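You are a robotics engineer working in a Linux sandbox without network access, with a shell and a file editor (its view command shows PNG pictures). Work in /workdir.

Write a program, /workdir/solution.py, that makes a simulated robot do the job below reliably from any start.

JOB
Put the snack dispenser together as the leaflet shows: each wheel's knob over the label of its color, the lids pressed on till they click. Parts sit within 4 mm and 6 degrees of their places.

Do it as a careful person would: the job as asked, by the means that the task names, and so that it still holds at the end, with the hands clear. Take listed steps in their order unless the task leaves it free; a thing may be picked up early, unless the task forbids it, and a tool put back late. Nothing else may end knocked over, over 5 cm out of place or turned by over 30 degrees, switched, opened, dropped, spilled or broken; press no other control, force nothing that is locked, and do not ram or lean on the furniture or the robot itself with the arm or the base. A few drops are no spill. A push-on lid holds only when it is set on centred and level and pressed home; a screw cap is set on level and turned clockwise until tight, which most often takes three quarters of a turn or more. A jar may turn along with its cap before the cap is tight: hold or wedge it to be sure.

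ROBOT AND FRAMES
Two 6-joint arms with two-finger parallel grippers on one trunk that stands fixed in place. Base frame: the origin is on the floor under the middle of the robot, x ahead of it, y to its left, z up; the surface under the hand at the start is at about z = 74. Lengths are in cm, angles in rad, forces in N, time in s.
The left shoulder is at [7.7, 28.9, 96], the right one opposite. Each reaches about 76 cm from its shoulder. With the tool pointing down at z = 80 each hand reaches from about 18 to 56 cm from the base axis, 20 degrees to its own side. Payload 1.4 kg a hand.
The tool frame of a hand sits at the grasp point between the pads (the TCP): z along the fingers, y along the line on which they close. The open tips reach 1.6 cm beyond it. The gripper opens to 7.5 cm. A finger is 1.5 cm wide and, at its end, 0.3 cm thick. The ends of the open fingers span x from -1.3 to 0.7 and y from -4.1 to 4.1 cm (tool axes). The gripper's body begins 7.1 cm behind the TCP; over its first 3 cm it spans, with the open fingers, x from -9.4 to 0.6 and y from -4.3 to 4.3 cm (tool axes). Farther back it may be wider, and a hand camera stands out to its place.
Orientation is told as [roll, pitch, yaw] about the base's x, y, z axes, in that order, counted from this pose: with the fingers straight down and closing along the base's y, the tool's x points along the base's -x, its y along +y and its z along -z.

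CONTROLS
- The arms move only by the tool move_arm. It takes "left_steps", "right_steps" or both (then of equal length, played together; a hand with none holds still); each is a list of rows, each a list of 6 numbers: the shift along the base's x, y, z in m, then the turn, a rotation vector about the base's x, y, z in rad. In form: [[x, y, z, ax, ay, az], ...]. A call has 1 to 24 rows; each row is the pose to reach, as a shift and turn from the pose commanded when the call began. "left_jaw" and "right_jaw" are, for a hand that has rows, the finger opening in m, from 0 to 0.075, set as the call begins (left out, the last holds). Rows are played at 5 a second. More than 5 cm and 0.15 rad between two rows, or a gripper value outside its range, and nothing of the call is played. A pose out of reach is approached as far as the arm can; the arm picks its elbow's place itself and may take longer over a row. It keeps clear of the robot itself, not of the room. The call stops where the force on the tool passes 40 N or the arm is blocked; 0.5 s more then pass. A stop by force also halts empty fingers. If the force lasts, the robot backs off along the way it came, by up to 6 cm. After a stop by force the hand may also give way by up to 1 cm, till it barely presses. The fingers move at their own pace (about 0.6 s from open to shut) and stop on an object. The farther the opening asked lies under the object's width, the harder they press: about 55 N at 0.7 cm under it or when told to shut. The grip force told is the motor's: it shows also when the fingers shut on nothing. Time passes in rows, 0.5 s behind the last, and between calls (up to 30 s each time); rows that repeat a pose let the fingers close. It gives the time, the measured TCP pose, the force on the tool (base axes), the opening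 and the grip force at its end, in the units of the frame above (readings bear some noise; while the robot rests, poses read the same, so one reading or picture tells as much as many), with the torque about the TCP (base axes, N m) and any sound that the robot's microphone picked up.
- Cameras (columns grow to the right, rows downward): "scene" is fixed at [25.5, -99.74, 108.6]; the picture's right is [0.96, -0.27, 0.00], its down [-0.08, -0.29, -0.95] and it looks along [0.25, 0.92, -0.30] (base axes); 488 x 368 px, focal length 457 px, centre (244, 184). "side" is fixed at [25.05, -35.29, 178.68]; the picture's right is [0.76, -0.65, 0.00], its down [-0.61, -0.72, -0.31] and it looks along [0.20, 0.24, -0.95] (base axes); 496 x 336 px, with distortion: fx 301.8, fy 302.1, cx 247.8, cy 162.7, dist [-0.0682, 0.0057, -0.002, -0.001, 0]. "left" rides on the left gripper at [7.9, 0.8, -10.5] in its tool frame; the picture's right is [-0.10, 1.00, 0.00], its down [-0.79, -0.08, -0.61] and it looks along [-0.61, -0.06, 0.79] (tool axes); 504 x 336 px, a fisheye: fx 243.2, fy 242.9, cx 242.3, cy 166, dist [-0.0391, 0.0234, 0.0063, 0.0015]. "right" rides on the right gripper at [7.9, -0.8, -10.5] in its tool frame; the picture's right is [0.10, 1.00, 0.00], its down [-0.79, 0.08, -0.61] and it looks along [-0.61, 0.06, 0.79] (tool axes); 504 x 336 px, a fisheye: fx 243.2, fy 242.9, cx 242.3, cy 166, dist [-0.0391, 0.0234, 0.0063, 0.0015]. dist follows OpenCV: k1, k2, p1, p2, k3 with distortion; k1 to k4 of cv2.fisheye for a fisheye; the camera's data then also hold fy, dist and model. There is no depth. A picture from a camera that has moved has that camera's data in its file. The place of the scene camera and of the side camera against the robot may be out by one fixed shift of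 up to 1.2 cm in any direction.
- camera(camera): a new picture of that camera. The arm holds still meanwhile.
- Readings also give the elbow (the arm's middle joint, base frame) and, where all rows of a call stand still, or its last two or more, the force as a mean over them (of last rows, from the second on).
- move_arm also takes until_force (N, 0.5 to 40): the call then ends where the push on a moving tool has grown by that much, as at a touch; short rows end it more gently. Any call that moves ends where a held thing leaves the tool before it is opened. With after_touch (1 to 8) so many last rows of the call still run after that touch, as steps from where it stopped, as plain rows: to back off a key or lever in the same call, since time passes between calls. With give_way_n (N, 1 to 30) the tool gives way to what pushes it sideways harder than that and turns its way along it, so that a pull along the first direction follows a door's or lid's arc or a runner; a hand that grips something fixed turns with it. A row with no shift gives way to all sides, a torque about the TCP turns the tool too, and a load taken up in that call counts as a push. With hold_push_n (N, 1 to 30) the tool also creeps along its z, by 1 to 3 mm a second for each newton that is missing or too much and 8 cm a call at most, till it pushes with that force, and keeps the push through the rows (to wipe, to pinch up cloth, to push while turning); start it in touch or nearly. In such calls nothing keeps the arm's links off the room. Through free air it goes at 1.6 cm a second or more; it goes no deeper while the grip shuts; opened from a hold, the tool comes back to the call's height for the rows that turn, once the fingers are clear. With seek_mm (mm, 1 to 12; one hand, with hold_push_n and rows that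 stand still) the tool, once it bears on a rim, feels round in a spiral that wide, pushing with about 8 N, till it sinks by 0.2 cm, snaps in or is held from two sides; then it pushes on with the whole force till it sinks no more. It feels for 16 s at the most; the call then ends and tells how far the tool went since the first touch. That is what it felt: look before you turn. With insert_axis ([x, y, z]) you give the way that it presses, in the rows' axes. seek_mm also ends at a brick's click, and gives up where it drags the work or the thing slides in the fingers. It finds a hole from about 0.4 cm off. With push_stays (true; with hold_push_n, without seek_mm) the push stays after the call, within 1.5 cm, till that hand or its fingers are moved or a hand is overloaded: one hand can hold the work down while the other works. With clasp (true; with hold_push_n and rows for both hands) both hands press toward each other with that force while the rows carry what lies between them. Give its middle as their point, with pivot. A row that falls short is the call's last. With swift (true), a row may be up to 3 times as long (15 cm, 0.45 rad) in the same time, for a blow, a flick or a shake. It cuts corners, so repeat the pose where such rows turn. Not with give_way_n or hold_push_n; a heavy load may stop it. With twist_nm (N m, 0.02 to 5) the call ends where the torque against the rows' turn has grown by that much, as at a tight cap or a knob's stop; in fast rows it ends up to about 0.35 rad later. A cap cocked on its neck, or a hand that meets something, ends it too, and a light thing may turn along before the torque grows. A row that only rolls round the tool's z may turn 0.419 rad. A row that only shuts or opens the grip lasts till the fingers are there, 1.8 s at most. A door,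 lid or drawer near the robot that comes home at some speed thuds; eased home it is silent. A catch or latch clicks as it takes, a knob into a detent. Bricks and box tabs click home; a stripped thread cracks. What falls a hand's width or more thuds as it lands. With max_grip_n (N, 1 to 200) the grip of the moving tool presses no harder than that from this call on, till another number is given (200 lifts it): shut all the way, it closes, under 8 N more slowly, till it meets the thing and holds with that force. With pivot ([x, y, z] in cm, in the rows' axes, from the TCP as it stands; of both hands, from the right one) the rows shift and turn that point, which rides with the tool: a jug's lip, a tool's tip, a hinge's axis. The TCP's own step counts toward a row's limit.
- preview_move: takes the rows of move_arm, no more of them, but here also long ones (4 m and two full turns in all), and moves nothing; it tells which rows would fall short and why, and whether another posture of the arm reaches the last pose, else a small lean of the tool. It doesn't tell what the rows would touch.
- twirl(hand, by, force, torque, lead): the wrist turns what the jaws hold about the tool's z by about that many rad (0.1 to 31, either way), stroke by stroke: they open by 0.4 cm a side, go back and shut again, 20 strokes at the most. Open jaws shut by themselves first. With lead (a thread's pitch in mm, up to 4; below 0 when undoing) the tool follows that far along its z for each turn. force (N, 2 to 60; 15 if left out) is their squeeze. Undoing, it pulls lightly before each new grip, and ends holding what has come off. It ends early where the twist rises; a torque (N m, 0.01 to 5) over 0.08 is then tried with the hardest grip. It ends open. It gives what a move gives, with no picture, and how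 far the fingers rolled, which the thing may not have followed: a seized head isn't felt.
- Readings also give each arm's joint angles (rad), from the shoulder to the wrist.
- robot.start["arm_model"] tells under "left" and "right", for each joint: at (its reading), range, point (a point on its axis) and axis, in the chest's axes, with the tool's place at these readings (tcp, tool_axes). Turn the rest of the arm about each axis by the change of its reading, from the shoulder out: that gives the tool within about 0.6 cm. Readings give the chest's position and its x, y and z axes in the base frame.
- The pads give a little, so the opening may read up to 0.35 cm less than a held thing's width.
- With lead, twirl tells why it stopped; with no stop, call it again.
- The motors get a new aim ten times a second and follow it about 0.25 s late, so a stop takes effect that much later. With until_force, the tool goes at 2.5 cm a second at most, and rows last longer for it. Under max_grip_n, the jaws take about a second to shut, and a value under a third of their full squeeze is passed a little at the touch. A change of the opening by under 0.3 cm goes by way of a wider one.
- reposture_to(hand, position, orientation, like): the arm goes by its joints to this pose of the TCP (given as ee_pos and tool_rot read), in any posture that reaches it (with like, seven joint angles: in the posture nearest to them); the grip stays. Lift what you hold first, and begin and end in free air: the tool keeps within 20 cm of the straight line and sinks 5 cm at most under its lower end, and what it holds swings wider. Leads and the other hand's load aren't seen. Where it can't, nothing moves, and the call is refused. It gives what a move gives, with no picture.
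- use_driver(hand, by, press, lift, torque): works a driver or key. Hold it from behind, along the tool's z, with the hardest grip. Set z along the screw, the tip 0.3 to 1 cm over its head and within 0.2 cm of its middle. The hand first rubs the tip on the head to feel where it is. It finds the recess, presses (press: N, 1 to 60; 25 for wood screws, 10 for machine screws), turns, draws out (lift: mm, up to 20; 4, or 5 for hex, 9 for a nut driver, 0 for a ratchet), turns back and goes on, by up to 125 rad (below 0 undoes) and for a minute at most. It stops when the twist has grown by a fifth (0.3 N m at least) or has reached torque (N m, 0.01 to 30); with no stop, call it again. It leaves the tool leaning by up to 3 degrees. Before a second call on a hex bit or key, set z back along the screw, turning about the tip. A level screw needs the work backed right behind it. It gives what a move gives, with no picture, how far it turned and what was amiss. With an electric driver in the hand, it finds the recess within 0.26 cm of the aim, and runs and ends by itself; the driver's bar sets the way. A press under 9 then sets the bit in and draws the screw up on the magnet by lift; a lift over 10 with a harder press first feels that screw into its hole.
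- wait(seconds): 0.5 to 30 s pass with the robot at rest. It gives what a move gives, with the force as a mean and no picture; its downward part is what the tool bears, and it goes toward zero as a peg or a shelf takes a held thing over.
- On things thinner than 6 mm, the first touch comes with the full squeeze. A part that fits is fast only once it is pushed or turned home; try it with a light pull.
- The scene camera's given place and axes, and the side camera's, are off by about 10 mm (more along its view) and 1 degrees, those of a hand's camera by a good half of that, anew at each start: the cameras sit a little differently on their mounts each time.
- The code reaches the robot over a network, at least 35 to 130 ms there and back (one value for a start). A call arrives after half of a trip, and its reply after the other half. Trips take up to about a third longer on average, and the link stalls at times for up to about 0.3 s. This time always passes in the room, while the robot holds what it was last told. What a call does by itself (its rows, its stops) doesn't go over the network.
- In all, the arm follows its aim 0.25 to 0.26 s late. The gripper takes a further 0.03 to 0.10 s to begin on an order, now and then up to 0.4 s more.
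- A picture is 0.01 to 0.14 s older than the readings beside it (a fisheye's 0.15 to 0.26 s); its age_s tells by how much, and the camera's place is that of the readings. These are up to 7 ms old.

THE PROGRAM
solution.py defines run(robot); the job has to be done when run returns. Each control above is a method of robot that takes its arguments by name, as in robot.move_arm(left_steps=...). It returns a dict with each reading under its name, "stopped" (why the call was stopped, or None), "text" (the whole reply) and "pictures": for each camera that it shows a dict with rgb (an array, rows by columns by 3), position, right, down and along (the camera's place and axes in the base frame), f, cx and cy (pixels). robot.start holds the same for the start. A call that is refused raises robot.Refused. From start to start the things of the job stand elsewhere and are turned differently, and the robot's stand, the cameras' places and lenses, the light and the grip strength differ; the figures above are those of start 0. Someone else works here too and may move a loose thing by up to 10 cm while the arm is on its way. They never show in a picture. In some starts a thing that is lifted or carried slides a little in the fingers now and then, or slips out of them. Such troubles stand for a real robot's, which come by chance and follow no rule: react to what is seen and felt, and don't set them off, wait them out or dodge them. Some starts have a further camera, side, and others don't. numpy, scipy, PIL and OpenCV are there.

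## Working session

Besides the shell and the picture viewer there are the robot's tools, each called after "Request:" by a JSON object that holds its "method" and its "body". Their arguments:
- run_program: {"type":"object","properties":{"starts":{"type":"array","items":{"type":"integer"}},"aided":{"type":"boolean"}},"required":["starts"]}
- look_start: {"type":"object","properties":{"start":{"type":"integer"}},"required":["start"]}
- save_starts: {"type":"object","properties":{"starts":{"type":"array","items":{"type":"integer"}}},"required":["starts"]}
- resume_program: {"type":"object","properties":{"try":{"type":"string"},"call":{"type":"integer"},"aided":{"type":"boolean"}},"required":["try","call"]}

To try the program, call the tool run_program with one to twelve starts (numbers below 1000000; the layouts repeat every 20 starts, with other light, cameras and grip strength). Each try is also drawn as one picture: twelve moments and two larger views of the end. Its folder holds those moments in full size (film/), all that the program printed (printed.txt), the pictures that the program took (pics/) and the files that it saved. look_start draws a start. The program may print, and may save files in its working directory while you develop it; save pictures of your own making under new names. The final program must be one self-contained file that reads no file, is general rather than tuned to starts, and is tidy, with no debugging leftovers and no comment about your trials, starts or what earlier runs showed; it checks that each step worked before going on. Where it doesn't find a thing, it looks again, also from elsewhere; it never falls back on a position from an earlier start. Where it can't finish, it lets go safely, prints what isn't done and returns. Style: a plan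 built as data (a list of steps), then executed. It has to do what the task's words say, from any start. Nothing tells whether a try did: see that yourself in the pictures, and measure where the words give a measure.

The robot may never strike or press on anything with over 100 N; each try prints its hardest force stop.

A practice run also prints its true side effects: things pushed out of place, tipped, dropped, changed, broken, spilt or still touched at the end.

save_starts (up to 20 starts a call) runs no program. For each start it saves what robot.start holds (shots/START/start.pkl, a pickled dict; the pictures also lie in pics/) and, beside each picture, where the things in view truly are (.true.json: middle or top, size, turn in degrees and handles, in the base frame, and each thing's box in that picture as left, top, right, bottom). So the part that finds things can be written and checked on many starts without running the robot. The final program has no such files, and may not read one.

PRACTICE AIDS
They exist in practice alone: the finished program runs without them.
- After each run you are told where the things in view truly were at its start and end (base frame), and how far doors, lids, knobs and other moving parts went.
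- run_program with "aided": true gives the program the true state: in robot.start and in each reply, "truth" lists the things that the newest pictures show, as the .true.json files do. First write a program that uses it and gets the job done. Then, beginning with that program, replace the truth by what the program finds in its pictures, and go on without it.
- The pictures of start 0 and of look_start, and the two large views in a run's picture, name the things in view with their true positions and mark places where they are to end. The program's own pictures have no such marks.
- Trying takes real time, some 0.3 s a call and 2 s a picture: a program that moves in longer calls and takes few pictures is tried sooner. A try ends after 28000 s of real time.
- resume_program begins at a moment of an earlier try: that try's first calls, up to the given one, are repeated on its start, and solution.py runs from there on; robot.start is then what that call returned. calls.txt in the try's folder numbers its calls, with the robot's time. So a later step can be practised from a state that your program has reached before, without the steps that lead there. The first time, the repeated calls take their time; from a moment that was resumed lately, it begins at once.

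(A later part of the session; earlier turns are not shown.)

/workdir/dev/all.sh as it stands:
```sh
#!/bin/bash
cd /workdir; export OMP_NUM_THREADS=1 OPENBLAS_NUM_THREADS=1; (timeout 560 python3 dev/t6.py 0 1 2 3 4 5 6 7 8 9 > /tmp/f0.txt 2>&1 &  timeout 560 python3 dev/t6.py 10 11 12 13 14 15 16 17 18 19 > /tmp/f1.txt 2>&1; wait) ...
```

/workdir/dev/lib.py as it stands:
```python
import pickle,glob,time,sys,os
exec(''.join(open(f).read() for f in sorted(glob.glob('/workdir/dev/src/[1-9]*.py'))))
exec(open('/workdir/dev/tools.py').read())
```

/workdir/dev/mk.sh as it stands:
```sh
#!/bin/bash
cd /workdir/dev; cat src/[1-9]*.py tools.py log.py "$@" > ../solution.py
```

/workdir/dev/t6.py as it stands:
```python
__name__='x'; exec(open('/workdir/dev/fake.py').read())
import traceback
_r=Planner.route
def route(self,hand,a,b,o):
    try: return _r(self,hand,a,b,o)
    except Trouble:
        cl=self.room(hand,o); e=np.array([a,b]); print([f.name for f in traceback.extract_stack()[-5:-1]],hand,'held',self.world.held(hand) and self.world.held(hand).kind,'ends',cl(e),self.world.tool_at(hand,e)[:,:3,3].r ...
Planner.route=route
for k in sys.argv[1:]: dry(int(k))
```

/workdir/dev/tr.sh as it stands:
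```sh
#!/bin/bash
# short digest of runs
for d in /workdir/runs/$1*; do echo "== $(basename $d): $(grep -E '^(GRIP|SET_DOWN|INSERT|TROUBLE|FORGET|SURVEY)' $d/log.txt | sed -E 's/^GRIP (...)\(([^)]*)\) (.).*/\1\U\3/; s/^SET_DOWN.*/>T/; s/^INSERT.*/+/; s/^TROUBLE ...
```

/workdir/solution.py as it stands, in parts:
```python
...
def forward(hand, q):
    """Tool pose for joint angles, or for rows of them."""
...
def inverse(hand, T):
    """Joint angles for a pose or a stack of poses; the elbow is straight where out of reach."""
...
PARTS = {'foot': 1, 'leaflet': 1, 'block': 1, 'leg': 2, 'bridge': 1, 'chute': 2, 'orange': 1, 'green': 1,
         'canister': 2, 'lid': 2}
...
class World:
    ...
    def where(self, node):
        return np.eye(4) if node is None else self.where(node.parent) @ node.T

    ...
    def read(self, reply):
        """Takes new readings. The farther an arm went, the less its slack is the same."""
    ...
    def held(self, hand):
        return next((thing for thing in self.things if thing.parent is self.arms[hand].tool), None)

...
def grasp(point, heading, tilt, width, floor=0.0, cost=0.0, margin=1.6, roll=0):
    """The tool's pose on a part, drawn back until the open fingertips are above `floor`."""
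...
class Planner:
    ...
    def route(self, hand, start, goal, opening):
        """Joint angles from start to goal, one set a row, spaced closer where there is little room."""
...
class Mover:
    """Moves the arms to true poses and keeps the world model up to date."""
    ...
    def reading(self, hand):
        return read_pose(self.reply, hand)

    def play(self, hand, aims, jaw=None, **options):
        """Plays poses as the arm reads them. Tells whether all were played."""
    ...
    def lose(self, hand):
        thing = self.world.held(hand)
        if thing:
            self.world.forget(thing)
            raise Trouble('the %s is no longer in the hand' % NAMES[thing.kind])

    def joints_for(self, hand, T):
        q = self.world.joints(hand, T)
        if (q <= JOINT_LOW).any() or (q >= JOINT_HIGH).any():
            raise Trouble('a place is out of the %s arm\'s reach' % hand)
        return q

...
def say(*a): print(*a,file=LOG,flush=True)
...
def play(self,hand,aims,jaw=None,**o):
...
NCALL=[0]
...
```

```bash
cd /workdir/runs; ls; grep -l "left the tool" */log.txt 2>/dev/null; grep -B6 "PLAY TROUBLE" */log.txt | cut -c1-260 | head -80
```

```text
002_start5
003_start3
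004_start10
004_start5
005_start5
006_start0
006_start1
006_start11
006_start12
006_start14
006_start15
006_start16
006_start18
006_start2
006_start4
006_start6
006_start8
007_start5
008_start5
009_start2
009_start5
010_start5
011_start2
012_start5
013_start5
014_start3
015_start3
016_start3
017_start3
018_start3
019_start3
020_start3
021_start3
022_start100
022_start101
022_start104
022_start107
022_start109
022_start113
023_start205
023_start209
024_start200
024_start201
024_start202
024_start203
024_start204
024_start206
024_start207
024_start208
022_start101/log.txt
024_start200/log.txt
024_start206/log.txt
024_start200/log.txt-   t324 #215 r n4 jaw0.0  at[ 47.01 -31.45  81.4 ] off[ 0.6 -0.1 -0.4] F[-2.  0. -0.] w1.88 
024_start200/log.txt-   t326 #216 r n6   at[ 46.93 -31.46  84.74] off[-0.1  0.2 -1.9] F[ 5.  0. -3.] w1.88 
024_start200/log.txt-  LOOK 58 r lift foo74/79 bri84/221 blo85/108 lid77/25 can63/103 chu68/16 leg62/21 leg65/60[-0.4 -0.1 -1.  -0.  -0.8  0.7] 
024_start200/log.txt-INSERT leg right 1 [516s #218]
024_start200/log.txt-FORGET leg(32,-2,19) by lose [524s #220]
024_start200/log.txt-TROUBLE the leg is no longer in the hand ['insert', 'travel', 'play', 'play', 'lose'] #220
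024_start200/log.txt:   PLAY TROUBLE the leg is no longer in the hand  0.0
--
024_start206/log.txt-   t176 #94 l n4 jaw0.0  at[38.16 -7.55 75.97] off[ 0.6  0.6 -0.1] F[ 1.  0. -0.] w5.59 
024_start206/log.txt-   t178 #95 l n6   at[38.15 -7.29 78.98] off[ 0.7  3.4 -4.8] F[-0.  0. -3.] w5.59 
024_start206/log.txt-  LOOK 30 l lift foo72/193 lid51/39 bri65/151[-0.9 -2.  -0.1  0.8  0.1 -0.3] 
024_start206/log.txt-SET_DOWN bridge left [49.24 45.31] 1 [363s #97]
024_start206/log.txt-FORGET bri(46,7,-67) by lose [367s #98]
024_start206/log.txt-TROUBLE the bridge is no longer in the hand ['set_down', 'travel', 'play', 'play', 'lose'] #98
024_start206/log.txt:   PLAY TROUBLE the bridge is no longer in the hand : 3.04
```

```bash
cd /workdir/dev; ./tr.sh 024; cat t9.py; cat fake.py
```

```text
== 024_start200: S briR>T fooR <<the foot is not where it was #67>> (forget foo(54,-7,-116) grip) S fooR legR+ legR+ (forget leg(32,-2,19) lose) <<the leg is no longer in the hand #220>> S legR+ briR+ chuL+ chuL+ oraL>T oraL+ greR+ canL+ canL+ lidR+ lidR+ 
== 024_start201: 
== 024_start202: S briR>T fooR legR+ legR+ briR+ chuR <<the chute is not where it was #225>> (forget chu(46,23,157) grip) S chuL+ chuL>T chuL+ oraL>T oraL+ greL>T greL+ canL+ canL+ lidR+ lidR+ 
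== 024_start203: S fooR fooL legR+ legR+ briL+ chuL+ chuL+ oraL <<the orange wheel is not where it was #337>> (forget ora(40,45,131) grip) S oraL>T oraL+ greL+ canL+ canL+ lidR+ lidR+ 
== 024_start204: S briL>T fooL legL+ legR+ briL <<a thing is not where it was #191>> (forget chu(38,18,-116) check) S briL+ chuL+ chuL+ oraL+ greL>T greL+ canL+ canL+ lidR+ lidR+ 
== 024_start206: (forget foo(59,-10,154) find) (forget foo(59,-10,153) find) S briL>T (forget bri(46,7,-67) lose) <<the bridge is no longer in the hand #98>> S fooR <<the foot is not where it was #153>> (forget foo(58,-10,153) grip) S fooR fooR legR+ legR+ <<no way to get at the bridge #364>> (forget bri(44,1,93) check) (forget chu(44,24,-130) check) S <<no way to get at the bridge #403>> S <<no way to get at the bridge #439>> S <<no way to get at the bridge #475>> S <<no way to get at the bridge #511>> S <<no way to get at the bridge #547>> 
== 024_start207: S briR>T fooR legR+ legR+ briR+ chuL+ chuL+ oraL>T oraL <<the orange wheel is not where it was #374>> (forget ora(48,33,-163) grip) S oraL+ greL>T greL+ canL+ canL+ lidR+ lidR+ 
== 024_start208: S briR>T fooL legR+ legR+ briR+ chuL+ chuL+ oraL>T oraL+ greL>T greL+ canL+ canL+ lidR+ lidR+ 
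__name__='x'; exec(open('/workdir/dev/fake.py').read())
class Done(Exception): pass
class Drop(Dry):
    def travel(s,hand,T,jaw=None):
        W=s.world; t=W.held(hand)
        if t and t.kind==s.target and not s.dropped:
            s.skip-=1
            if s.skip<0:
                q=s.planner.route(hand,inverse(hand,s.reading(hand)),s.joints_for(hand,T),W.widths[hand]); k=int(len(q)*s.r.uniform(.25,.85))
                s.play(hand,forward(hand,q[:k+1])); here=W.where(t)
                for n in range(300):
                    rest=RESTS[t.kind][s.r.integers(min(1,len(RESTS[t.kind])-1),len(RESTS[t.kind]))]
                    P=on_table(rest,*(here[:2,3]+s.r.normal(0,2.5+n/30,2)),s.r.uniform(-3.2,3.2) if t.kind!='bridge' else yaw_of(here))
                    tops=heights(s.planner.bodies(t),40); P2=settled(t.shape,P[None],tops)[0]
                    lift=place(P2,t.shape.body).mean(0)[2]-place(P,t.shape.body).mean(0)[2]
                    if lift<2.2 and W.inland(place(P2,t.shape.body)).mean()>3: break
                t.grasp=None; W.reset(t,None,P2,variances(.1,1)); s.dropped=t; s.note=[f'DROP {t.kind} ({P2[0,3]:.0f},{P2[1,3]:.0f}) z{P2[:3,2].round(1)} lift{lift:.1f}']; s.robot.w=0
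                raise Trouble('dropped')
        super().travel(hand,T,jaw)
    def insert(s,hand,side):
        t=s.world.held(hand); super().insert(hand,side)
        if t is s.dropped: raise Done
for a in sys.argv[1:]:
    k,kind=a.split(':'); k=int(k); s=setup(k%20); s.__class__=Drop; s.target=kind; s.dropped=None; s.r=np.random.default_rng(k*7+len(kind)); s.skip=s.r.integers(2) if PARTS[kind]==2 else 0
    t0=time.time()
    try: dry(k,s)
    except Done: print(k,'OK',f'{time.time()-t0:.0f}s',' '.join(s.note).replace('<<Trouble: dropped>> ',''),flush=True)
exec(open('/workdir/dev/lib.py').read())
import json
def truth_of(s):
    out={}
    for f in glob.glob(f'/workdir/shots/{s}/pics/*.true.json'):
        d=json.load(open(f)); d=d if isinstance(d,list) else d['things']
        for t in d: out[(t['name'],tuple(t['centre']))]=t
    return list(out.values())
class Fake:
    class Refused(Exception): pass
    def __init__(s,k):
        s.start=pickle.load(open(f'/workdir/shots/{k}/start.pkl','rb')); s.r=dict(s.start); s.T={h:read_pose(s.r,h) for h in SIDE}; s.rows=0; s.b=None; s.w=0
    def move_arm(s,**a):
        r=dict(s.r,stopped=None,text='heard: snap')
        for h in SIDE:
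            if h+'_steps' in a:
                st=np.array(a[h+'_steps']); s.rows+=len(st)+3
                d=np.diff(np.vstack([np.zeros(6),st]),axis=0); assert norm(d[:,:3]).max()<.05
                Rs=Rotation.from_rotvec(np.vstack([np.zeros(3),st[:,3:]])); assert (Rs[1:]*Rs[:-1].inv()).magnitude().max()<.15
                s.T[h]=T=twist(s.T[h],st[-1]*[100,100,100,1,1,1]); r[h+'_ee_pos']=T[:3,3]; r[h+'_tool_rot']=Rotation.from_matrix(T[:3,:3]@DOWN).as_euler('xyz')
                if h+'_jaw' in a: r[h+'_width']=a[h+'_jaw']*100 or s.w
        s.r=r; return r
class Dry(Builder):
    def look(s,hand,*a,**k): return list(s.world.things)
    def survey(s):
        for h in SIDE: s.park(h)
        if not s.handled:
            for hand in SIDE:
                n=0
                for stand in OVERVIEW:
                    T=s.planner.roomy(hand,mirrored(hand,*stand))
                    if T is not None: s.travel(hand,T,3.0); n+=1
                s.park(hand)
                if n<len(OVERVIEW): s.note.append(f'(over{n})')
    def inspect(s): pass
    def grip(s,h,t,g):
        s.robot.w=g.width; s.note.append(f"{t.kind[:3]}{h[0].upper()}{np.degrees(np.arccos(-(s.world.where(t)@g.T)[2,2])):.0f}{'p' if g.width<1 else 'x' if g.cost>3 else ''}"); super().grip(h,t,g)
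    def set_down(s,h,T): s.note[-1]+='>T'+'L'*int(T[2,2]<.9); super().set_down(h,T)
    def rest(s,h,T):
        t=s.world.held(h); super().rest(h,T)
        if t.kind=='foot': s.note[-1]+=f'>({t.T[0,3]:.0f},{t.T[1,3]:.0f},{yaw_of(t.T)/DEG:.0f})'
    def watch(s,*a,**k):
        ok=super().watch(*a,**k)
        if not ok: s.note[-1]+='(nowatch)'
        return ok
def setup(k):
    R=Fake(k); s=Dry(R); W=s.world; s.note=[]
    for n,T in true_world(truth_of(k)): W.put(n,T,variances((.1,.1,.01),(.1,.1,.7)))
    P=np.vstack([place(t.T,t.shape.skin) for t in W.things]); x0=min(33,P[:,0].min()-1.5); ym=(P[:,1].min()+P[:,1].max())/2
    W.table=np.array([[-1,0,x0],[1,0,-x0-70],[0,1,-ym-61],[0,-1,ym-61.]])
    W.put('leaflet',pose(rz(-np.pi/2),(max(P[:,0].max()+8,76),ym,TABLE)),variances(1,1))
    o=1 if k%2 else -1; s.labels={'orange':o,'green':-o}; s.note.append(f'e{x0:.0f}')
    return s
def dry(k,s=None):
    t0=time.time(); s=s or setup(k)
    global print; p=print; print=lambda *a:s.note.append('<<'+' '.join(map(str,a))+'>>')
    try: left=execute(s,[Step(x.goal,getattr(type(s),x.action.__name__),x.arguments) for x in PLAN]); s.withdraw()
    finally: print=p
    print(k,'UNDONE' if left else 'ok',f'{time.time()-t0:.0f}s sim{s.robot.rows/5:.0f}',' '.join(s.note),flush=True); return s
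if __name__=='__main__':
    for k in sys.argv[1:]: dry(int(k))
```

```bash
cd /workdir/dev; cat > drop.py <<'E'
DROPS=[]; DRNG=[]; NDROP=3
_travel=Mover.travel
def travel(self,hand,T,jaw=None):
    t=self.world.held(hand)
    if not DRNG:
        DRNG.append(np.random.default_rng(int(self.robot.start['pictures']['left']['rgb'].sum())%100003)); r=DRNG[0]
        for k in r.permutation(KINDS)[:NDROP]:
            k=str(k); k=k if k!='wheel' else str(r.choice(['orange','green'])); DROPS.append([k,int(r.integers(2)) if PARTS[k]==2 else 0])
        say('WILL DROP',DROPS)
    for d in DROPS:
        if t and d[0]==t.kind:
            d[1]-=1
            if d[1]==-1:
                q=self.planner.route(hand,inverse(hand,self.reading(hand)),self.joints_for(hand,T),self.world.widths[hand]); k=int(len(q)*DRNG[0].uniform(.2,.8))
                self.play(hand,forward(hand,q[:k+1])); say('DROPPING',t.kind,self.world.where(t)[:3,3],f'#{NCALL[0]}')
                self.play(hand,forward(hand,q[k:k+3]),min(7.5,t.grasp.width+1.5)); self.lose(hand)
    return _travel(self,hand,T,jaw)
Mover.travel=travel
KINDS=['leg','bridge','chute','wheel','canister','lid']
E
./mk.sh drop.py; python3 lint.py /workdir/solution.py | tail -5; cd /workdir; python3 -c "exec(open('solution.py').read())"; rm -f log.txt; ./dev/all.sh
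```

```text
unused global QUIET
unused global _init
unused global true_world
unused global os
2390 lines; long: [(984, 126), (1073, 121), (1118, 121), (1120, 134), (1198, 123), (1215, 123), (1314, 125), (1416, 121), (1440, 123), (1538, 123), (1595, 122), (1652, 122), (1965, 122), (2239, 223), (2248, 127), (2254, 142), (2276, 133), (2282, 424), (2288, 143), (2296, 142), (2304, 132), (2314, 159), (2321, 158), (2326, 207), (2333, 169), (2338, 127), (2349, 229), (2352, 132), (2356, 142), (2360, 154), (2378, 138), (2384, 161)]
0 ok 31s sim652 e28 briR20>T fooR15>(46,-12,-135) fooR15>(43,-1,175) legR30 legR20 briR20 chuL40 chuL40>T chuL30 oraL15>T oraL39 greL12>T greL44 canL50 canL69p lidR30 lidR40
1 ok 31s sim611 e27 briR20>T fooR15>(43,-14,-126) fooR0>(42,-2,-176) legR30 legR20 briR20 chuL40 chuL30 oraL39 greL45x>T greR25 canL50 canR45p>T canL30 lidR30 lidR40
2 ok 26s sim600 e23 briL20>T fooR15>(43,-2,170) legR30 legR20 briL30 chuL40 chuL50>T chuL30 oraL15>T oraL45 greL19>T greL37 canL50 canL30 lidR30 lidR40
3 ok 18s sim547 e19 fooR30>(51,1,-108) fooL30>(44,1,-78) legR30 legR20 briL30 chuL40 chuL10 oraL15>T oraL37 greL39 canL50 canL40 lidR40 lidR40
4 ok 30s sim562 e20 briL20>T fooL30>(40,5,180) legL30 legR20 briL20 chuL30 chuL10 oraL44 greL12>T greL44 canL20 canL30 lidR40 lidR30(nowatch)
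5 ok 20s sim527 e27 legR40 legR20 briL30 chuL40 chuL30 oraL32>T oraL37 greL15>T greR37 canL50 canL50 lidR40 lidR40
6 ok 26s sim578 e33 briL20>T fooR30>(48,-4,155) legR40 legR20 briL30 chuL50 chuL30 canL30>T oraL47p>T oraL38 greL25 canL60 canL60>T canL40 lidR40 lidR40
7 ok 23s sim574 e24 briR30>T fooR15>(44,-2,-177) legR40 legR20 briR20 chuL40 chuR30 oraL15>T oraL37 greL12>T greL44 canL45p canL40 lidR40 lidR30
8 ok 23s sim600 e28 briR20>T fooL45>(44,-2,175) legR30 legR20 briR20 chuL50 chuL20 oraL49>T oraL32 greL0>T greL37 canL50 canL40 lidR40 lidR30
9 ok 22s sim621 e28 briR20>T fooR30>(48,9,-111) fooL15>(40,1,-81) legR30 legR30 briR20 chuL30 chuL20 oraL15>T oraL37 greL0>T greL44 canL60 canL45p>T canL30 lidR30 lidR40
10 ok 21s sim583 e21 briL10>T fooR15>(41,1,-174) legR30 legR20 briL20 chuL30 chuL20 oraL27>T oraL37 greL37 canL40 canL30 lidR30 lidR40
11 ok 26s sim619 e27 briL20>T fooR15>(42,0,-41) chuR50>T legR30 legR30 briL20 chuR30 chuL40>T chuL20 oraL15>T oraL38 greL39 canL40 canL45p>T canL20 lidR40 lidR40
12 ok 20s sim544 e25 greR37>T legR30 legR20 briR30 chuR40 chuL30 canL20>T oraL45p>T oraL37 greL44 canL60 canL50 lidR40 lidR40
13 ok 26s sim610 e24 canL20>T fooL15>(51,4,-45) fooR30>(43,-0,-85) legR30 legR20 briL30 chuL40 chuL20 oraL0>T oraL37 greL15>T greR37 canL50 canL60 lidR40 lidR30
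14 ok 23s sim577 e18 fooR15>(45,-6,-44) fooR30>(42,1,-24) legR30 legR20 briL20 chuR50 chuL30 oraL15>T oraL12 greL12>T greR37 canL40 canL40>T canL20 lidR40 lidR40
15 ok 29s sim602 e23 briL20>T fooL0>(36,-3,123) fooR15>(39,-0,143) legR20 legR20 briL20 chuR30 chuL20 oraL39 greL44 canL45p>T canL40 canL55p>T canL20 lidR30(nowatch) lidR40
16 ok 20s sim535 e25 chuL20>T fooL15>(51,4,-37) fooR30>(43,-1,-77) legR30 legR20 briR30 chuL40 chuL30 oraL23 greL44 canL50 canL60 lidR40 lidR40
17 ok 17s sim500 e23 legR30 legR20 briR10 chuL50 chuL70 oraR39 greR30>T greL44 canL60 canL55p lidR40 lidR40
18 ok 22s sim588 e31 briR20>T fooR30>(50,3,-111) fooL0>(43,3,-81) legR40 legR20 briR30 chuL30 chuL20 oraL44 greL25>T greL37 canL40 canL40 lidR40 lidR40
19 ok 21s sim582 e24 briR20>T fooL0>(40,-0,-29) legR30 legR20 briR20 chuL30 chuL20 oraL15>T oraR45 greL12 canL40 canL20 lidR30 lidR40
```

Request:
{"method": "run_program", "body": {"starts": [206,301,302,303], "aided": true}}

```text
start 206: the program ran to its end; ended at 2310 s after 1488 calls; force stops 0; side effects: none; picture: runs/025_start206/film.png
truly, at the start (base frame, cm): dispenser foot middle [58.9, -8.6, 75.9], turned 155.0 degrees; bridge board middle [38.6, -7.2, 74.8], turned -91.0 degrees; steel leg middle [45.5, -27.3, 79.6], turned -97.0 degrees; chute middle [41.2, 34.5, 78.4], turned 50.0 degrees; orange paddle wheel middle [73.2, 29.0, 75.6], turned -169.0 degrees; clear canister middle [57.6, 29.8, 79.6], turned 59.0 degrees; steel leg middle [44.6, -34.3, 79.6], turned -97.0 degrees; chute middle [44.4, 24.2, 78.4], turned 52.0 degrees; green paddle wheel middle [49.8, 16.4, 75.9], turned 86.0 degrees; clear canister middle [69.5, 13.4, 79.6], turned -161.0 degrees; canister lid middle [56.6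, -30.0, 75.3], turned -142.0 degrees; canister lid middle [54.9, -47.6, 75.3], turned -86.0 degrees; packing block middle [45.1, -30.8, 75.3], turned -97.0 degrees; candy chimney middle [42.5, 81.5, 76.0], turned -90.0 degrees
truly, at the end (base frame, cm): dispenser foot middle [47.2, -7.0, 75.9], turned 165.0 degrees; bridge board middle [47.2, -6.9, 84.9], turned -15.0 degrees; steel leg middle [57.6, -9.8, 80.8], turned -89.0 degrees; chute middle [42.6, -5.8, 87.7], turned -15.0 degrees; orange paddle wheel middle [51.9, -7.5, 88.5], turned 166.0 degrees; clear canister middle [51.8, -8.1, 96.5], turned -13.0 degrees; steel leg middle [36.8, -4.1, 80.8], turned -31.0 degrees; chute middle [51.8, -8.1, 87.7], turned -14.0 degrees; green paddle wheel middle [42.8, -5.0, 88.5], turned 165.0 degrees; clear canister middle [42.6, -5.8, 96.5], turned 166.0 degrees; canister lid middle [51.8, -8.1, 102.8], turned 167.0 degrees; canister lid middle [42.6, -5.8, 102.8], turned -14.0 degrees; packing block middle [44.9, -30.8, 75.3], turned -98.0 degrees; candy chimney middle [42.5, 81.5, 76.0], turned -90.0 degrees
Trouble: the bridge is no longer in the hand
Trouble: the leg is no longer in the hand
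Trouble: not found: leg
Trouble: not found: leg
Trouble: the leg does not go in
Trouble: the canister is no longer in the hand
Trouble: a thing is not where it was
Trouble: a thing is not where it was
The dispenser is assembled.

start 301: the program ran to its end; ended at 2964 s after 1552 calls; force stops 1, the hardest at 42 N; side effects: sd chute1 is still touched; picture: runs/025_start301/film.png
truly, at the start (base frame, cm): dispenser foot middle [52.0, -14.1, 75.9], turned -86.0 degrees; bridge board middle [34.7, -15.4, 74.8], turned 102.0 degrees; steel leg middle [42.1, -34.4, 79.6], turned -87.0 degrees; chute middle [55.2, 23.6, 78.4], turned 55.0 degrees; orange paddle wheel middle [40.1, 11.4, 75.6], turned -101.0 degrees; clear canister middle [64.6, -9.2, 79.6], turned 82.0 degrees; steel leg middle [42.5, -41.4, 79.6], turned -87.0 degrees; chute middle [50.2, 9.5, 78.4], turned 176.0 degrees; green paddle wheel middle [59.4, 5.1, 75.9], turned 36.0 degrees; clear canister middle [42.2, 24.6, 79.6], turned 170.0 degrees; canister lid middle [33.0, -40.9, 75.3], turned 71.0 degrees; canister lid middle [52.9, -35.9, 75.3], turned -35.0 degrees; packing block middle [42.3, -37.9, 75.3], turned -87.0 degrees
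truly, at the end (base frame, cm): dispenser foot middle [39.2, 1.6, 75.9], turned -78.0 degrees; bridge board middle [31.5, -14.1, 83.3], turned 28.0 degrees; steel leg middle [37.0, 12.2, 80.8], turned -8.0 degrees; chute middle [35.2, -12.3, 86.8], turned -152.0 degrees; orange paddle wheel middle [36.4, 34.2, 75.6], turned -144.0 degrees; clear canister middle [64.6, -9.2, 79.6], turned 82.0 degrees; steel leg middle [41.2, -9.1, 80.9], turned -125.0 degrees; chute middle [23.1, 45.9, 98.6], turned -55.0 degrees; green paddle wheel middle [59.4, 5.1, 75.9], turned 36.0 degrees; clear canister middle [39.6, 22.2, 76.9], turned 153.0 degrees; canister lid middle [33.0, -40.9, 75.3], turned 71.0 degrees; canister lid middle [52.8, -21.7, 75.3], turned -58.0 degrees; packing block middle [42.2, -37.9, 75.3], turned -87.0 degrees; candy chimney middle [37.5, 76.5, 76.0], turned -90.0 degrees
Trouble: a thing is not where it was
Trouble: the leg is no longer in the hand
Trouble: the leg is not where it was
Trouble: no way to get at the leg
Trouble: no way to get at the leg
Trouble: the lid is no longer in the hand
Trouble: the chute is no longer in the hand
Trouble: not found: chute
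Trouble: the right arm was stopped on its way
Trouble: not found: foot, leg, chute, canister
Trouble: not found: foot, leg, chute, orange wheel, canister
Trouble: not found: foot, leg, bridge, chute, orange wheel, canister
Trouble: not found: foot, leg, bridge, chute, orange wheel, canister
Not done: set the chutes into the bridge; fit the orange wheel over its label; fit the green wheel over its label; set the canisters on the chutes; press on the lids; check the dispenser

start 302: the program ran to its end; ended at 2351 s after 1238 calls; force stops 0; side effects: none; picture: runs/025_start302/film.png
truly, at the start (base frame, cm): dispenser foot middle [52.8, -9.5, 75.9], turned -150.0 degrees; bridge board middle [29.1, -10.8, 74.8], turned -95.0 degrees; steel leg middle [46.5, -29.6, 79.6], turned -72.0 degrees; chute middle [44.4, 23.6, 78.4], turned 159.0 degrees; orange paddle wheel middle [36.4, 13.3, 75.6], turned -87.0 degrees; clear canister middle [60.3, 9.3, 79.6], turned 145.0 degrees; steel leg middle [48.7, -36.2, 79.6], turned -72.0 degrees; chute middle [71.0, 21.3, 78.4], turned 0.0 degrees; green paddle wheel middle [28.0, 13.9, 75.9], turned 15.0 degrees; clear canister middle [57.4, 32.2, 79.6], turned -104.0 degrees; canister lid middle [29.4, -30.1, 75.3], turned -11.0 degrees; canister lid middle [36.2, -54.6, 75.3], turned 105.0 degrees; packing block middle [47.6, -32.9, 75.3], turned -72.0 degrees; candy chimney middle [32.5, 81.5, 76.0], turned -90.0 degrees
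truly, at the end (base frame, cm): dispenser foot middle [41.4, -3.1, 75.9], turned -90.0 degrees; bridge board middle [36.6, -5.0, 76.4], turned -92.0 degrees; steel leg middle [41.3, 7.7, 80.8], turned -26.0 degrees; chute middle [44.4, 23.6, 78.4], turned 159.0 degrees; orange paddle wheel middle [34.7, 23.3, 75.6], turned -176.0 degrees; clear canister middle [60.3, 9.3, 79.6], turned 145.0 degrees; steel leg middle [41.5, -13.9, 80.8], turned -27.0 degrees; chute middle [71.0, 21.3, 78.4], turned 0.0 degrees; green paddle wheel middle [28.0, 13.9, 75.9], turned 15.0 degrees; clear canister middle [57.4, 32.2, 79.6], turned -104.0 degrees; canister lid middle [29.4, -30.1, 75.3], turned -11.0 degrees; canister lid middle [36.2, -54.6, 75.3], turned 105.0 degrees; packing block middle [47.6, -32.9, 75.3], turned -72.0 degrees; candy chimney middle [32.5, 81.5, 76.0], turned -90.0 degrees
Trouble: the bridge is no longer in the hand
Trouble: not found: foot
Trouble: not found: foot
Trouble: not found: foot
Trouble: not found: foot
Trouble: not found: foot
Trouble: not found: foot
Not done: set the bridge on the pegs; set the chutes into the bridge; fit the orange wheel over its label; fit the green wheel over its label; set the canisters on the chutes; press on the lids; check the dispenser

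start 303: the program ran to its end; ended at 503 s after 370 calls; force stops 0; side effects: none; picture: runs/025_start303/film.png
truly, at the start (base frame, cm): dispenser foot middle [53.8, 3.4, 75.9], turned -98.0 degrees; bridge board middle [28.4, -9.5, 74.8], turned -110.0 degrees; steel leg middle [47.9, -19.1, 79.6], turned -62.0 degrees; chute middle [43.1, 36.6, 78.4], turned 174.0 degrees; orange paddle wheel middle [39.5, 45.2, 75.6], turned 132.0 degrees; clear canister middle [51.0, 26.4, 79.6], turned 1.0 degrees; steel leg middle [51.2, -25.3, 79.6], turned -62.0 degrees; chute middle [23.7, 33.5, 78.4], turned 22.0 degrees; green paddle wheel middle [35.2, 19.0, 75.9], turned 176.0 degrees; clear canister middle [61.8, 39.5, 79.6], turned -18.0 degrees; canister lid middle [37.8, -40.8, 75.3], turned 74.0 degrees; canister lid middle [31.8, -29.0, 75.3], turned 176.0 degrees; packing block middle [49.5, -22.2, 75.3], turned -62.0 degrees
truly, at the end (base frame, cm): dispenser foot middle [43.8, 1.4, 75.9], turned -79.0 degrees; bridge board middle [28.4, -9.5, 74.8], turned -110.0 degrees; steel leg middle [41.6, 12.0, 80.8], turned -21.0 degrees; chute middle [43.1, 36.6, 78.4], turned 174.0 degrees; orange paddle wheel middle [39.5, 45.2, 75.6], turned 132.0 degrees; clear canister middle [51.0, 26.4, 79.6], turned 1.0 degrees; steel leg middle [41.2, -14.1, 75.0], turned -79.0 degrees; chute middle [23.7, 33.5, 78.4], turned 22.0 degrees; green paddle wheel middle [35.2, 19.0, 75.9], turned 176.0 degrees; clear canister middle [61.8, 39.5, 79.6], turned -18.0 degrees; canister lid middle [37.8, -40.8, 75.3], turned 74.0 degrees; canister lid middle [31.8, -29.0, 75.3], turned 176.0 degrees; packing block middle [49.4, -22.2, 75.3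], turned -62.0 degrees; blue tub middle [46.5, -79.0, 76.5], turned -90.0 degrees
Trouble: the leg is no longer in the hand
Trouble: no way to get at the leg
Trouble: no way to get at the leg
Trouble: no way to get at the leg
Trouble: no way to get at the leg
Trouble: no way to get at the leg
Not done: stand the legs in the sockets; set the bridge on the pegs; set the chutes into the bridge; fit the orange wheel over its label; fit the green wheel over its label; set the canisters on the chutes; press on the lids; check the dispenser
```

```bash
cd /workdir/dev; ./tr.sh 025; cd ../runs; for s in 303; do awk '/DROPPING/{f=1} f' 025_start$s/log.txt | grep -v "^   t" | cut -c1-260 | head -50; done
```

```text
== 025_start206: S briL>T (forget bri(44,46,156) lose) <<the bridge is no longer in the hand #58>> S fooR legR+ (forget leg(57,-11,-90) lose) <<the leg is no longer in the hand #155>> (forget ora(73,31,-169) check) (forget ora(73,31,-169) check) (forget gre(49,18,87) check) (forget ora(73,31,-169) check) <<not found: leg #294>> S (forget leg(46,-26,-95) check) (forget ora(73,31,-169) check) (forget gre(49,18,87) check) (forget ora(73,31,-169) check) (forget gre(49,18,86) check) (forget ora(73,31,-169) check) (forget gre(49,18,86) check) <<not found: leg #417>> S (forget ora(73,31,-169) check) S legR>T legR+ legR+ <<the leg does not go in #659>>>T S legL+ briL+ chuL+ chuL+ canL>T oraL>T oraL+ greL>T greL+ canL+ (forget can(56,2,-14) lose) <<the canister is no longer in the hand #1119>> S canR>T canR <<a thing is not where it was #1199>> (forget can(48,12,28) check) S canL+ canL+ lidR <<a thing is not where it was #1342>> S lidR+ lidR+ 
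== 025_start301: S briR>T fooR oraL>T fooR <<a thing is not where it was #124>> (forget lid(53,-36,145) check) S fooR legR+ (forget leg(51,-8,-69) lose) <<the leg is no longer in the hand #206>> S legR+ legR <<the leg is not where it was #301>> (forget leg(50,-33,17 LYING) grip) S <<no way to get at the leg #346>> S <<no way to get at the leg #382>> S lidR>T (forget lid(51,-22,-48) lose) <<the lid is no longer in the hand #438>> S legR+ briR+ chuL+ chuL+ (forget chu(41,3,-86) lose) <<the chute is no longer in the hand #649>> (forget ora(37,34,-145) check) (forget gre(60,5,37) check) <<not found: chute #744>> S (forget ora(37,34,-145) check) (forget foo(41,-2,-76) check) (forget gre(60,5,36) check) <<the right arm was stopped on its way #850>> S (forget can(43,24,-11) check) (forget can(65,-10,-99) check) <<not found: foot, leg, chute, canister #1015>> S (forget ora(37,34,-145) check) <<not found: foot, leg, chute, orange wheel, canister #1197>> S (forget bri(50,-76,-13) check) (forget can(43,24,-27 LYING) check) <<not found: foot, leg, bridge, chute, orange wheel, canister #1371>> S <<not found: foot, leg, bridge, chute, orange wheel, canister #1552>> S 
== 025_start302: S oraL>T fooR legR+ legR+ briL+ (forget bri(38,-6,86) lose) <<the bridge is no longer in the hand #206>> (forget foo(42,-4,-92) check) (forget foo(42,-4,-92) find) (forget foo(42,-4,-92) find) (forget foo(42,-4,-92) find) (forget foo(42,-4,-92) find) (forget foo(42,-4,-92) find) (forget foo(42,-4,-92) find) (forget foo(42,-4,-92) find) <<not found: foot #363>> S (forget foo(42,-4,-92) find) (forget foo(42,-4,-92) find) (forget foo(42,-4,-92) find) (forget foo(42,-4,-92) find) (forget foo(42,-4,-92) find) (forget foo(42,-4,-92) find) (forget foo(42,-4,-92) find) (forget foo(42,-4,-92) find) <<not found: foot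 #538>> S (forget foo(42,-4,-92) find) (forget foo(42,-4,-92) find) (forget foo(42,-4,-92) find) (forget foo(42,-4,-92) find) (forget foo(42,-4,-92) find) (forget foo(42,-4,-92) find) (forget foo(42,-4,-92) find) (forget foo(42,-4,-92) find) <<not found: foot #714>> S (forget foo(42,-4,-92) find) (forget foo(42,-4,-92) find) (forget foo(42,-4,-92) find) (forget foo(42,-4,-92) find) (forget foo(42,-4,-92) find) (forget foo(42,-4,-92) find) (forget foo(42,-4,-92) find) (forget foo(42,-4,-92) find) <<not found: foot #889>> S (forget foo(42,-4,-92) find) (forget foo(42,-4,-92) find) (forget foo(42,-4,-92) find) (forget foo(42,-4,-92) find) (forget foo(42,-4,-91) find) (forget foo(42,-4,-91) find) (forget foo(42,-4,-91) find) (forget foo(42,-4,-91) find) <<not found: foot #1057>> S (forget foo(42,-4,-91) find) (forget foo(42,-4,-92) find) (forget foo(42,-4,-91) find) (forget foo(42,-4,-91) find) (forget foo(42,-4,-92) find) (forget foo(42,-4,-92) find) (forget foo(42,-4,-92) find) (forget foo(42,-4,-92) find) <<not found: foot #1238>> S 
== 025_start303: S fooR fooL legR+ legR+ (forget leg(46,-10,-50) lose) <<the leg is no longer in the hand #177>> S <<no way to get at the leg #226>> S <<no way to get at the leg #262>> S <<no way to get at the leg #298>> S <<no way to get at the leg #334>> S <<no way to get at the leg #370>> 
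DROPPING leg [ 47.33 -13.06  79.34] #176
FORGET leg(46,-10,-50) by lose [341s #177]
TROUBLE the leg is no longer in the hand ['fit', 'g', 'insert', 'travel', 'lose'] #177
SHOTS 16 [[46.0, -10.0, 74.0]] [406s]
   VERDICT foo(44,1,-79) 0.15 75/281 70/249 67/241 74/223 66/198 63/191 67/187 64/169 72/148 76/134 73/81 80/72 56/58! 62/57 68/45 60/29!
   VERDICT blo(49,-22,-63) 0.20 82/89 78/85 83/83 84/76 84/62 84/57 80/57 79/56 78/52 85/44 81/37 76/35 83/31 74/31
   VERDICT leg(42,12,-19 s-1) 0.05 61/43 52/31 61/30 56/30 61/26 69/26 62/24 61/24
   VERDICT bri(28,-9,69) 0.23 86/176 86/149 80/146 81/144 85/106 85/106 86/68 86/65 85/51 85/16
   VERDICT chu(44,37,173) 0.18 77/112 66/93 68/85 64/64 60/50 80/41 65/38 62/35 76/32
   VERDICT chu(24,34,-159) 0.20 73/113 73/71 80/57 60/52 83/16
   VERDICT ora(40,45,132) 0.09 62/44 62/43 59/34 65/26 54/18!
   VERDICT gre(36,19,175) 0.08 62/53 59/51 53/41 67/34 61/29 68/16
   VERDICT can(52,26,0) 0.15 62/251 59/242 64/217 60/177 68/161 62/158 58/135 57/119 55/112 65/88 56/76 65/20
   VERDICT can(63,39,-19) 0.12 63/194 55/189 52/176 63/175 59/145 57/120 49/96 54/85 47/73 47/74 41/51!
   VERDICT lid(37,-41,73) 0.24 80/88 81/80 82/78 64/65 60/40 71/37 58/16!
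   VERDICT lid(32,-29,-5) 0.18 81/91 69/77 64/72 64/57 70/50 66/50 62/39
  FIND leg 0.09 NO 99 8s ['0.00leg(88,17,150)', '0.00leg(88,17,-15)', '0.00leg(88,17,-120)']
   VERDICT leg(46,-13,-5 LYING) 0.13 68/54 52/52 75/40 66/39 71/36 61/36 62/27 55/26 56/23 60/22 57/15! 60/11!
  FIND leg 0.07 YES 4 2s ['0.13leg(46,-13,96 LYING)', '-0.10leg(46,-9,-79)', '-0.13leg(51,-25,-63)']
SURVEY pics 44-59 foo(44,1,-79)[ 1 -1  0] lea(76,-5,-86) blo(49,-22,-63)[-1 -1  0] bri(28,-9,69)[0 1 0] chu(44,37,173)[ 6 -1  0] chu(24,34,-159)[6 2 0] gre(36,19,175)[4 0 0] can(52,26,0)[ 5 -2  0] can(63,39,-19)[ 7 -4  0] lid(37,-41,73)[-4  0  0] lid(32,-29,-5
TABLE [19, 19, 19] [-59.  62.]
TROUBLE no way to get at the leg ['run', 'execute', 'fit_all', 'fit', 'make_room'] #226
SHOTS 12 [] [469s]
   VERDICT foo(44,1,-79) 0.11 69/249 67/240 67/198 62/191 69/187 64/169 73/81 81/73 58/59! 64/51 67/48 61/28!
   VERDICT blo(49,-22,-63) 0.20 82/89 77/84 85/76 83/62 79/57 85/45 81/37 75/35 80/33 75/30
   VERDICT leg(42,12,-19 s-1) 0.03 52/31 63/30 57/30 54/26 66/26 60/24 62/24
   VERDICT leg(46,-13,-7 LYING) 0.15 75/40 67/39 71/36 66/36 61/24 63/21 56/15! 61/11!
   VERDICT bri(28,-9,69) 0.23 86/149 80/146 84/106 86/68 85/66 85/52 85/16
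   VERDICT chu(44,37,173) 0.19 78/112 68/93 66/83 65/64 60/50 80/41 63/38 59/37 75/32
   VERDICT chu(24,34,-159) 0.23 72/112 73/71 82/55 82/23
   VERDICT ora(40,45,132) 0.09 63/44 59/43 58/34 69/24 55/18!
   VERDICT gre(36,19,175) 0.09 64/53 58/51 53/41 68/34 66/29 67/16
   VERDICT can(52,26,0) 0.15 62/251 59/243 64/216 60/176 68/163 56/135 59/119 55/112 66/88 70/17
   VERDICT can(63,39,-19) 0.12 61/195 57/189 62/175 53/175 57/145 58/120 48/96 58/85 46/74!
   VERDICT lid(37,-41,73) 0.25 81/89 81/80 82/78 72/37
   VERDICT lid(32,-29,-5) 0.16 81/91 61/73 70/50 58/50
SURVEY pics 60-71 foo(44,1,-79)[ 1 -1  0] lea(76,-5,-86) blo(49,-22,-63)[-1 -1  0] bri(28,-9,69)[0 1 0] chu(44,37,173)[ 6 -1  0] chu(24,34,-159)[6 2 0] gre(36,19,175)[ 4 -1  0] can(52,26,0)[ 5 -2  0] can(63,39,-19)[ 7 -4  0] lid(37,-41,73)[-4  0  0] lid(32,-29
TABLE [19, 19, 19] [-59.  62.]
TROUBLE no way to get at the leg ['run', 'execute', 'fit_all', 'fit', 'make_room'] #262
SHOTS 12 [] [511s]
   VERDICT foo(44,1,-79) 0.11 70/248 67/240 68/198 63/190 67/187 64/168 74/77 79/74 57/57! 65/51 69/48 62/27!
   VERDICT blo(49,-22,-63) 0.19 82/89 76/84 85/77 83/62 79/57 85/45 81/37 75/35 81/32 73/31
   VERDICT leg(42,12,-19 s-1) 0.05 53/31 68/30 58/30 58/26 71/26 56/24 65/24
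   VERDICT leg(46,-13,-11 LYING) 0.14 74/40 66/39 61/37 69/36 60/23 62/21 50/15! 59/12!
   VERDICT bri(28,-9,69) 0.23 86/150 80/146 84/105 86/71 85/66 85/52 85/17
   VERDICT chu(44,37,173) 0.19 77/112 68/93 69/80 64/64 60/51 78/45 56/34 64/35 77/32
   VERDICT chu(24,34,-159) 0.23 73/113 73/71 82/57 81/26
   VERDICT ora(40,45,132) 0.08 62/44 59/43 60/34 67/22 55/18!
   VERDICT gre(36,19,175) 0.08 62/53 57/51 51/41 65/34 66/29 67/16
   VERDICT can(52,26,0) 0.15 61/252 58/240 66/216 60/176 66/160 56/134 58/119 55/113 62/85 74/15
```

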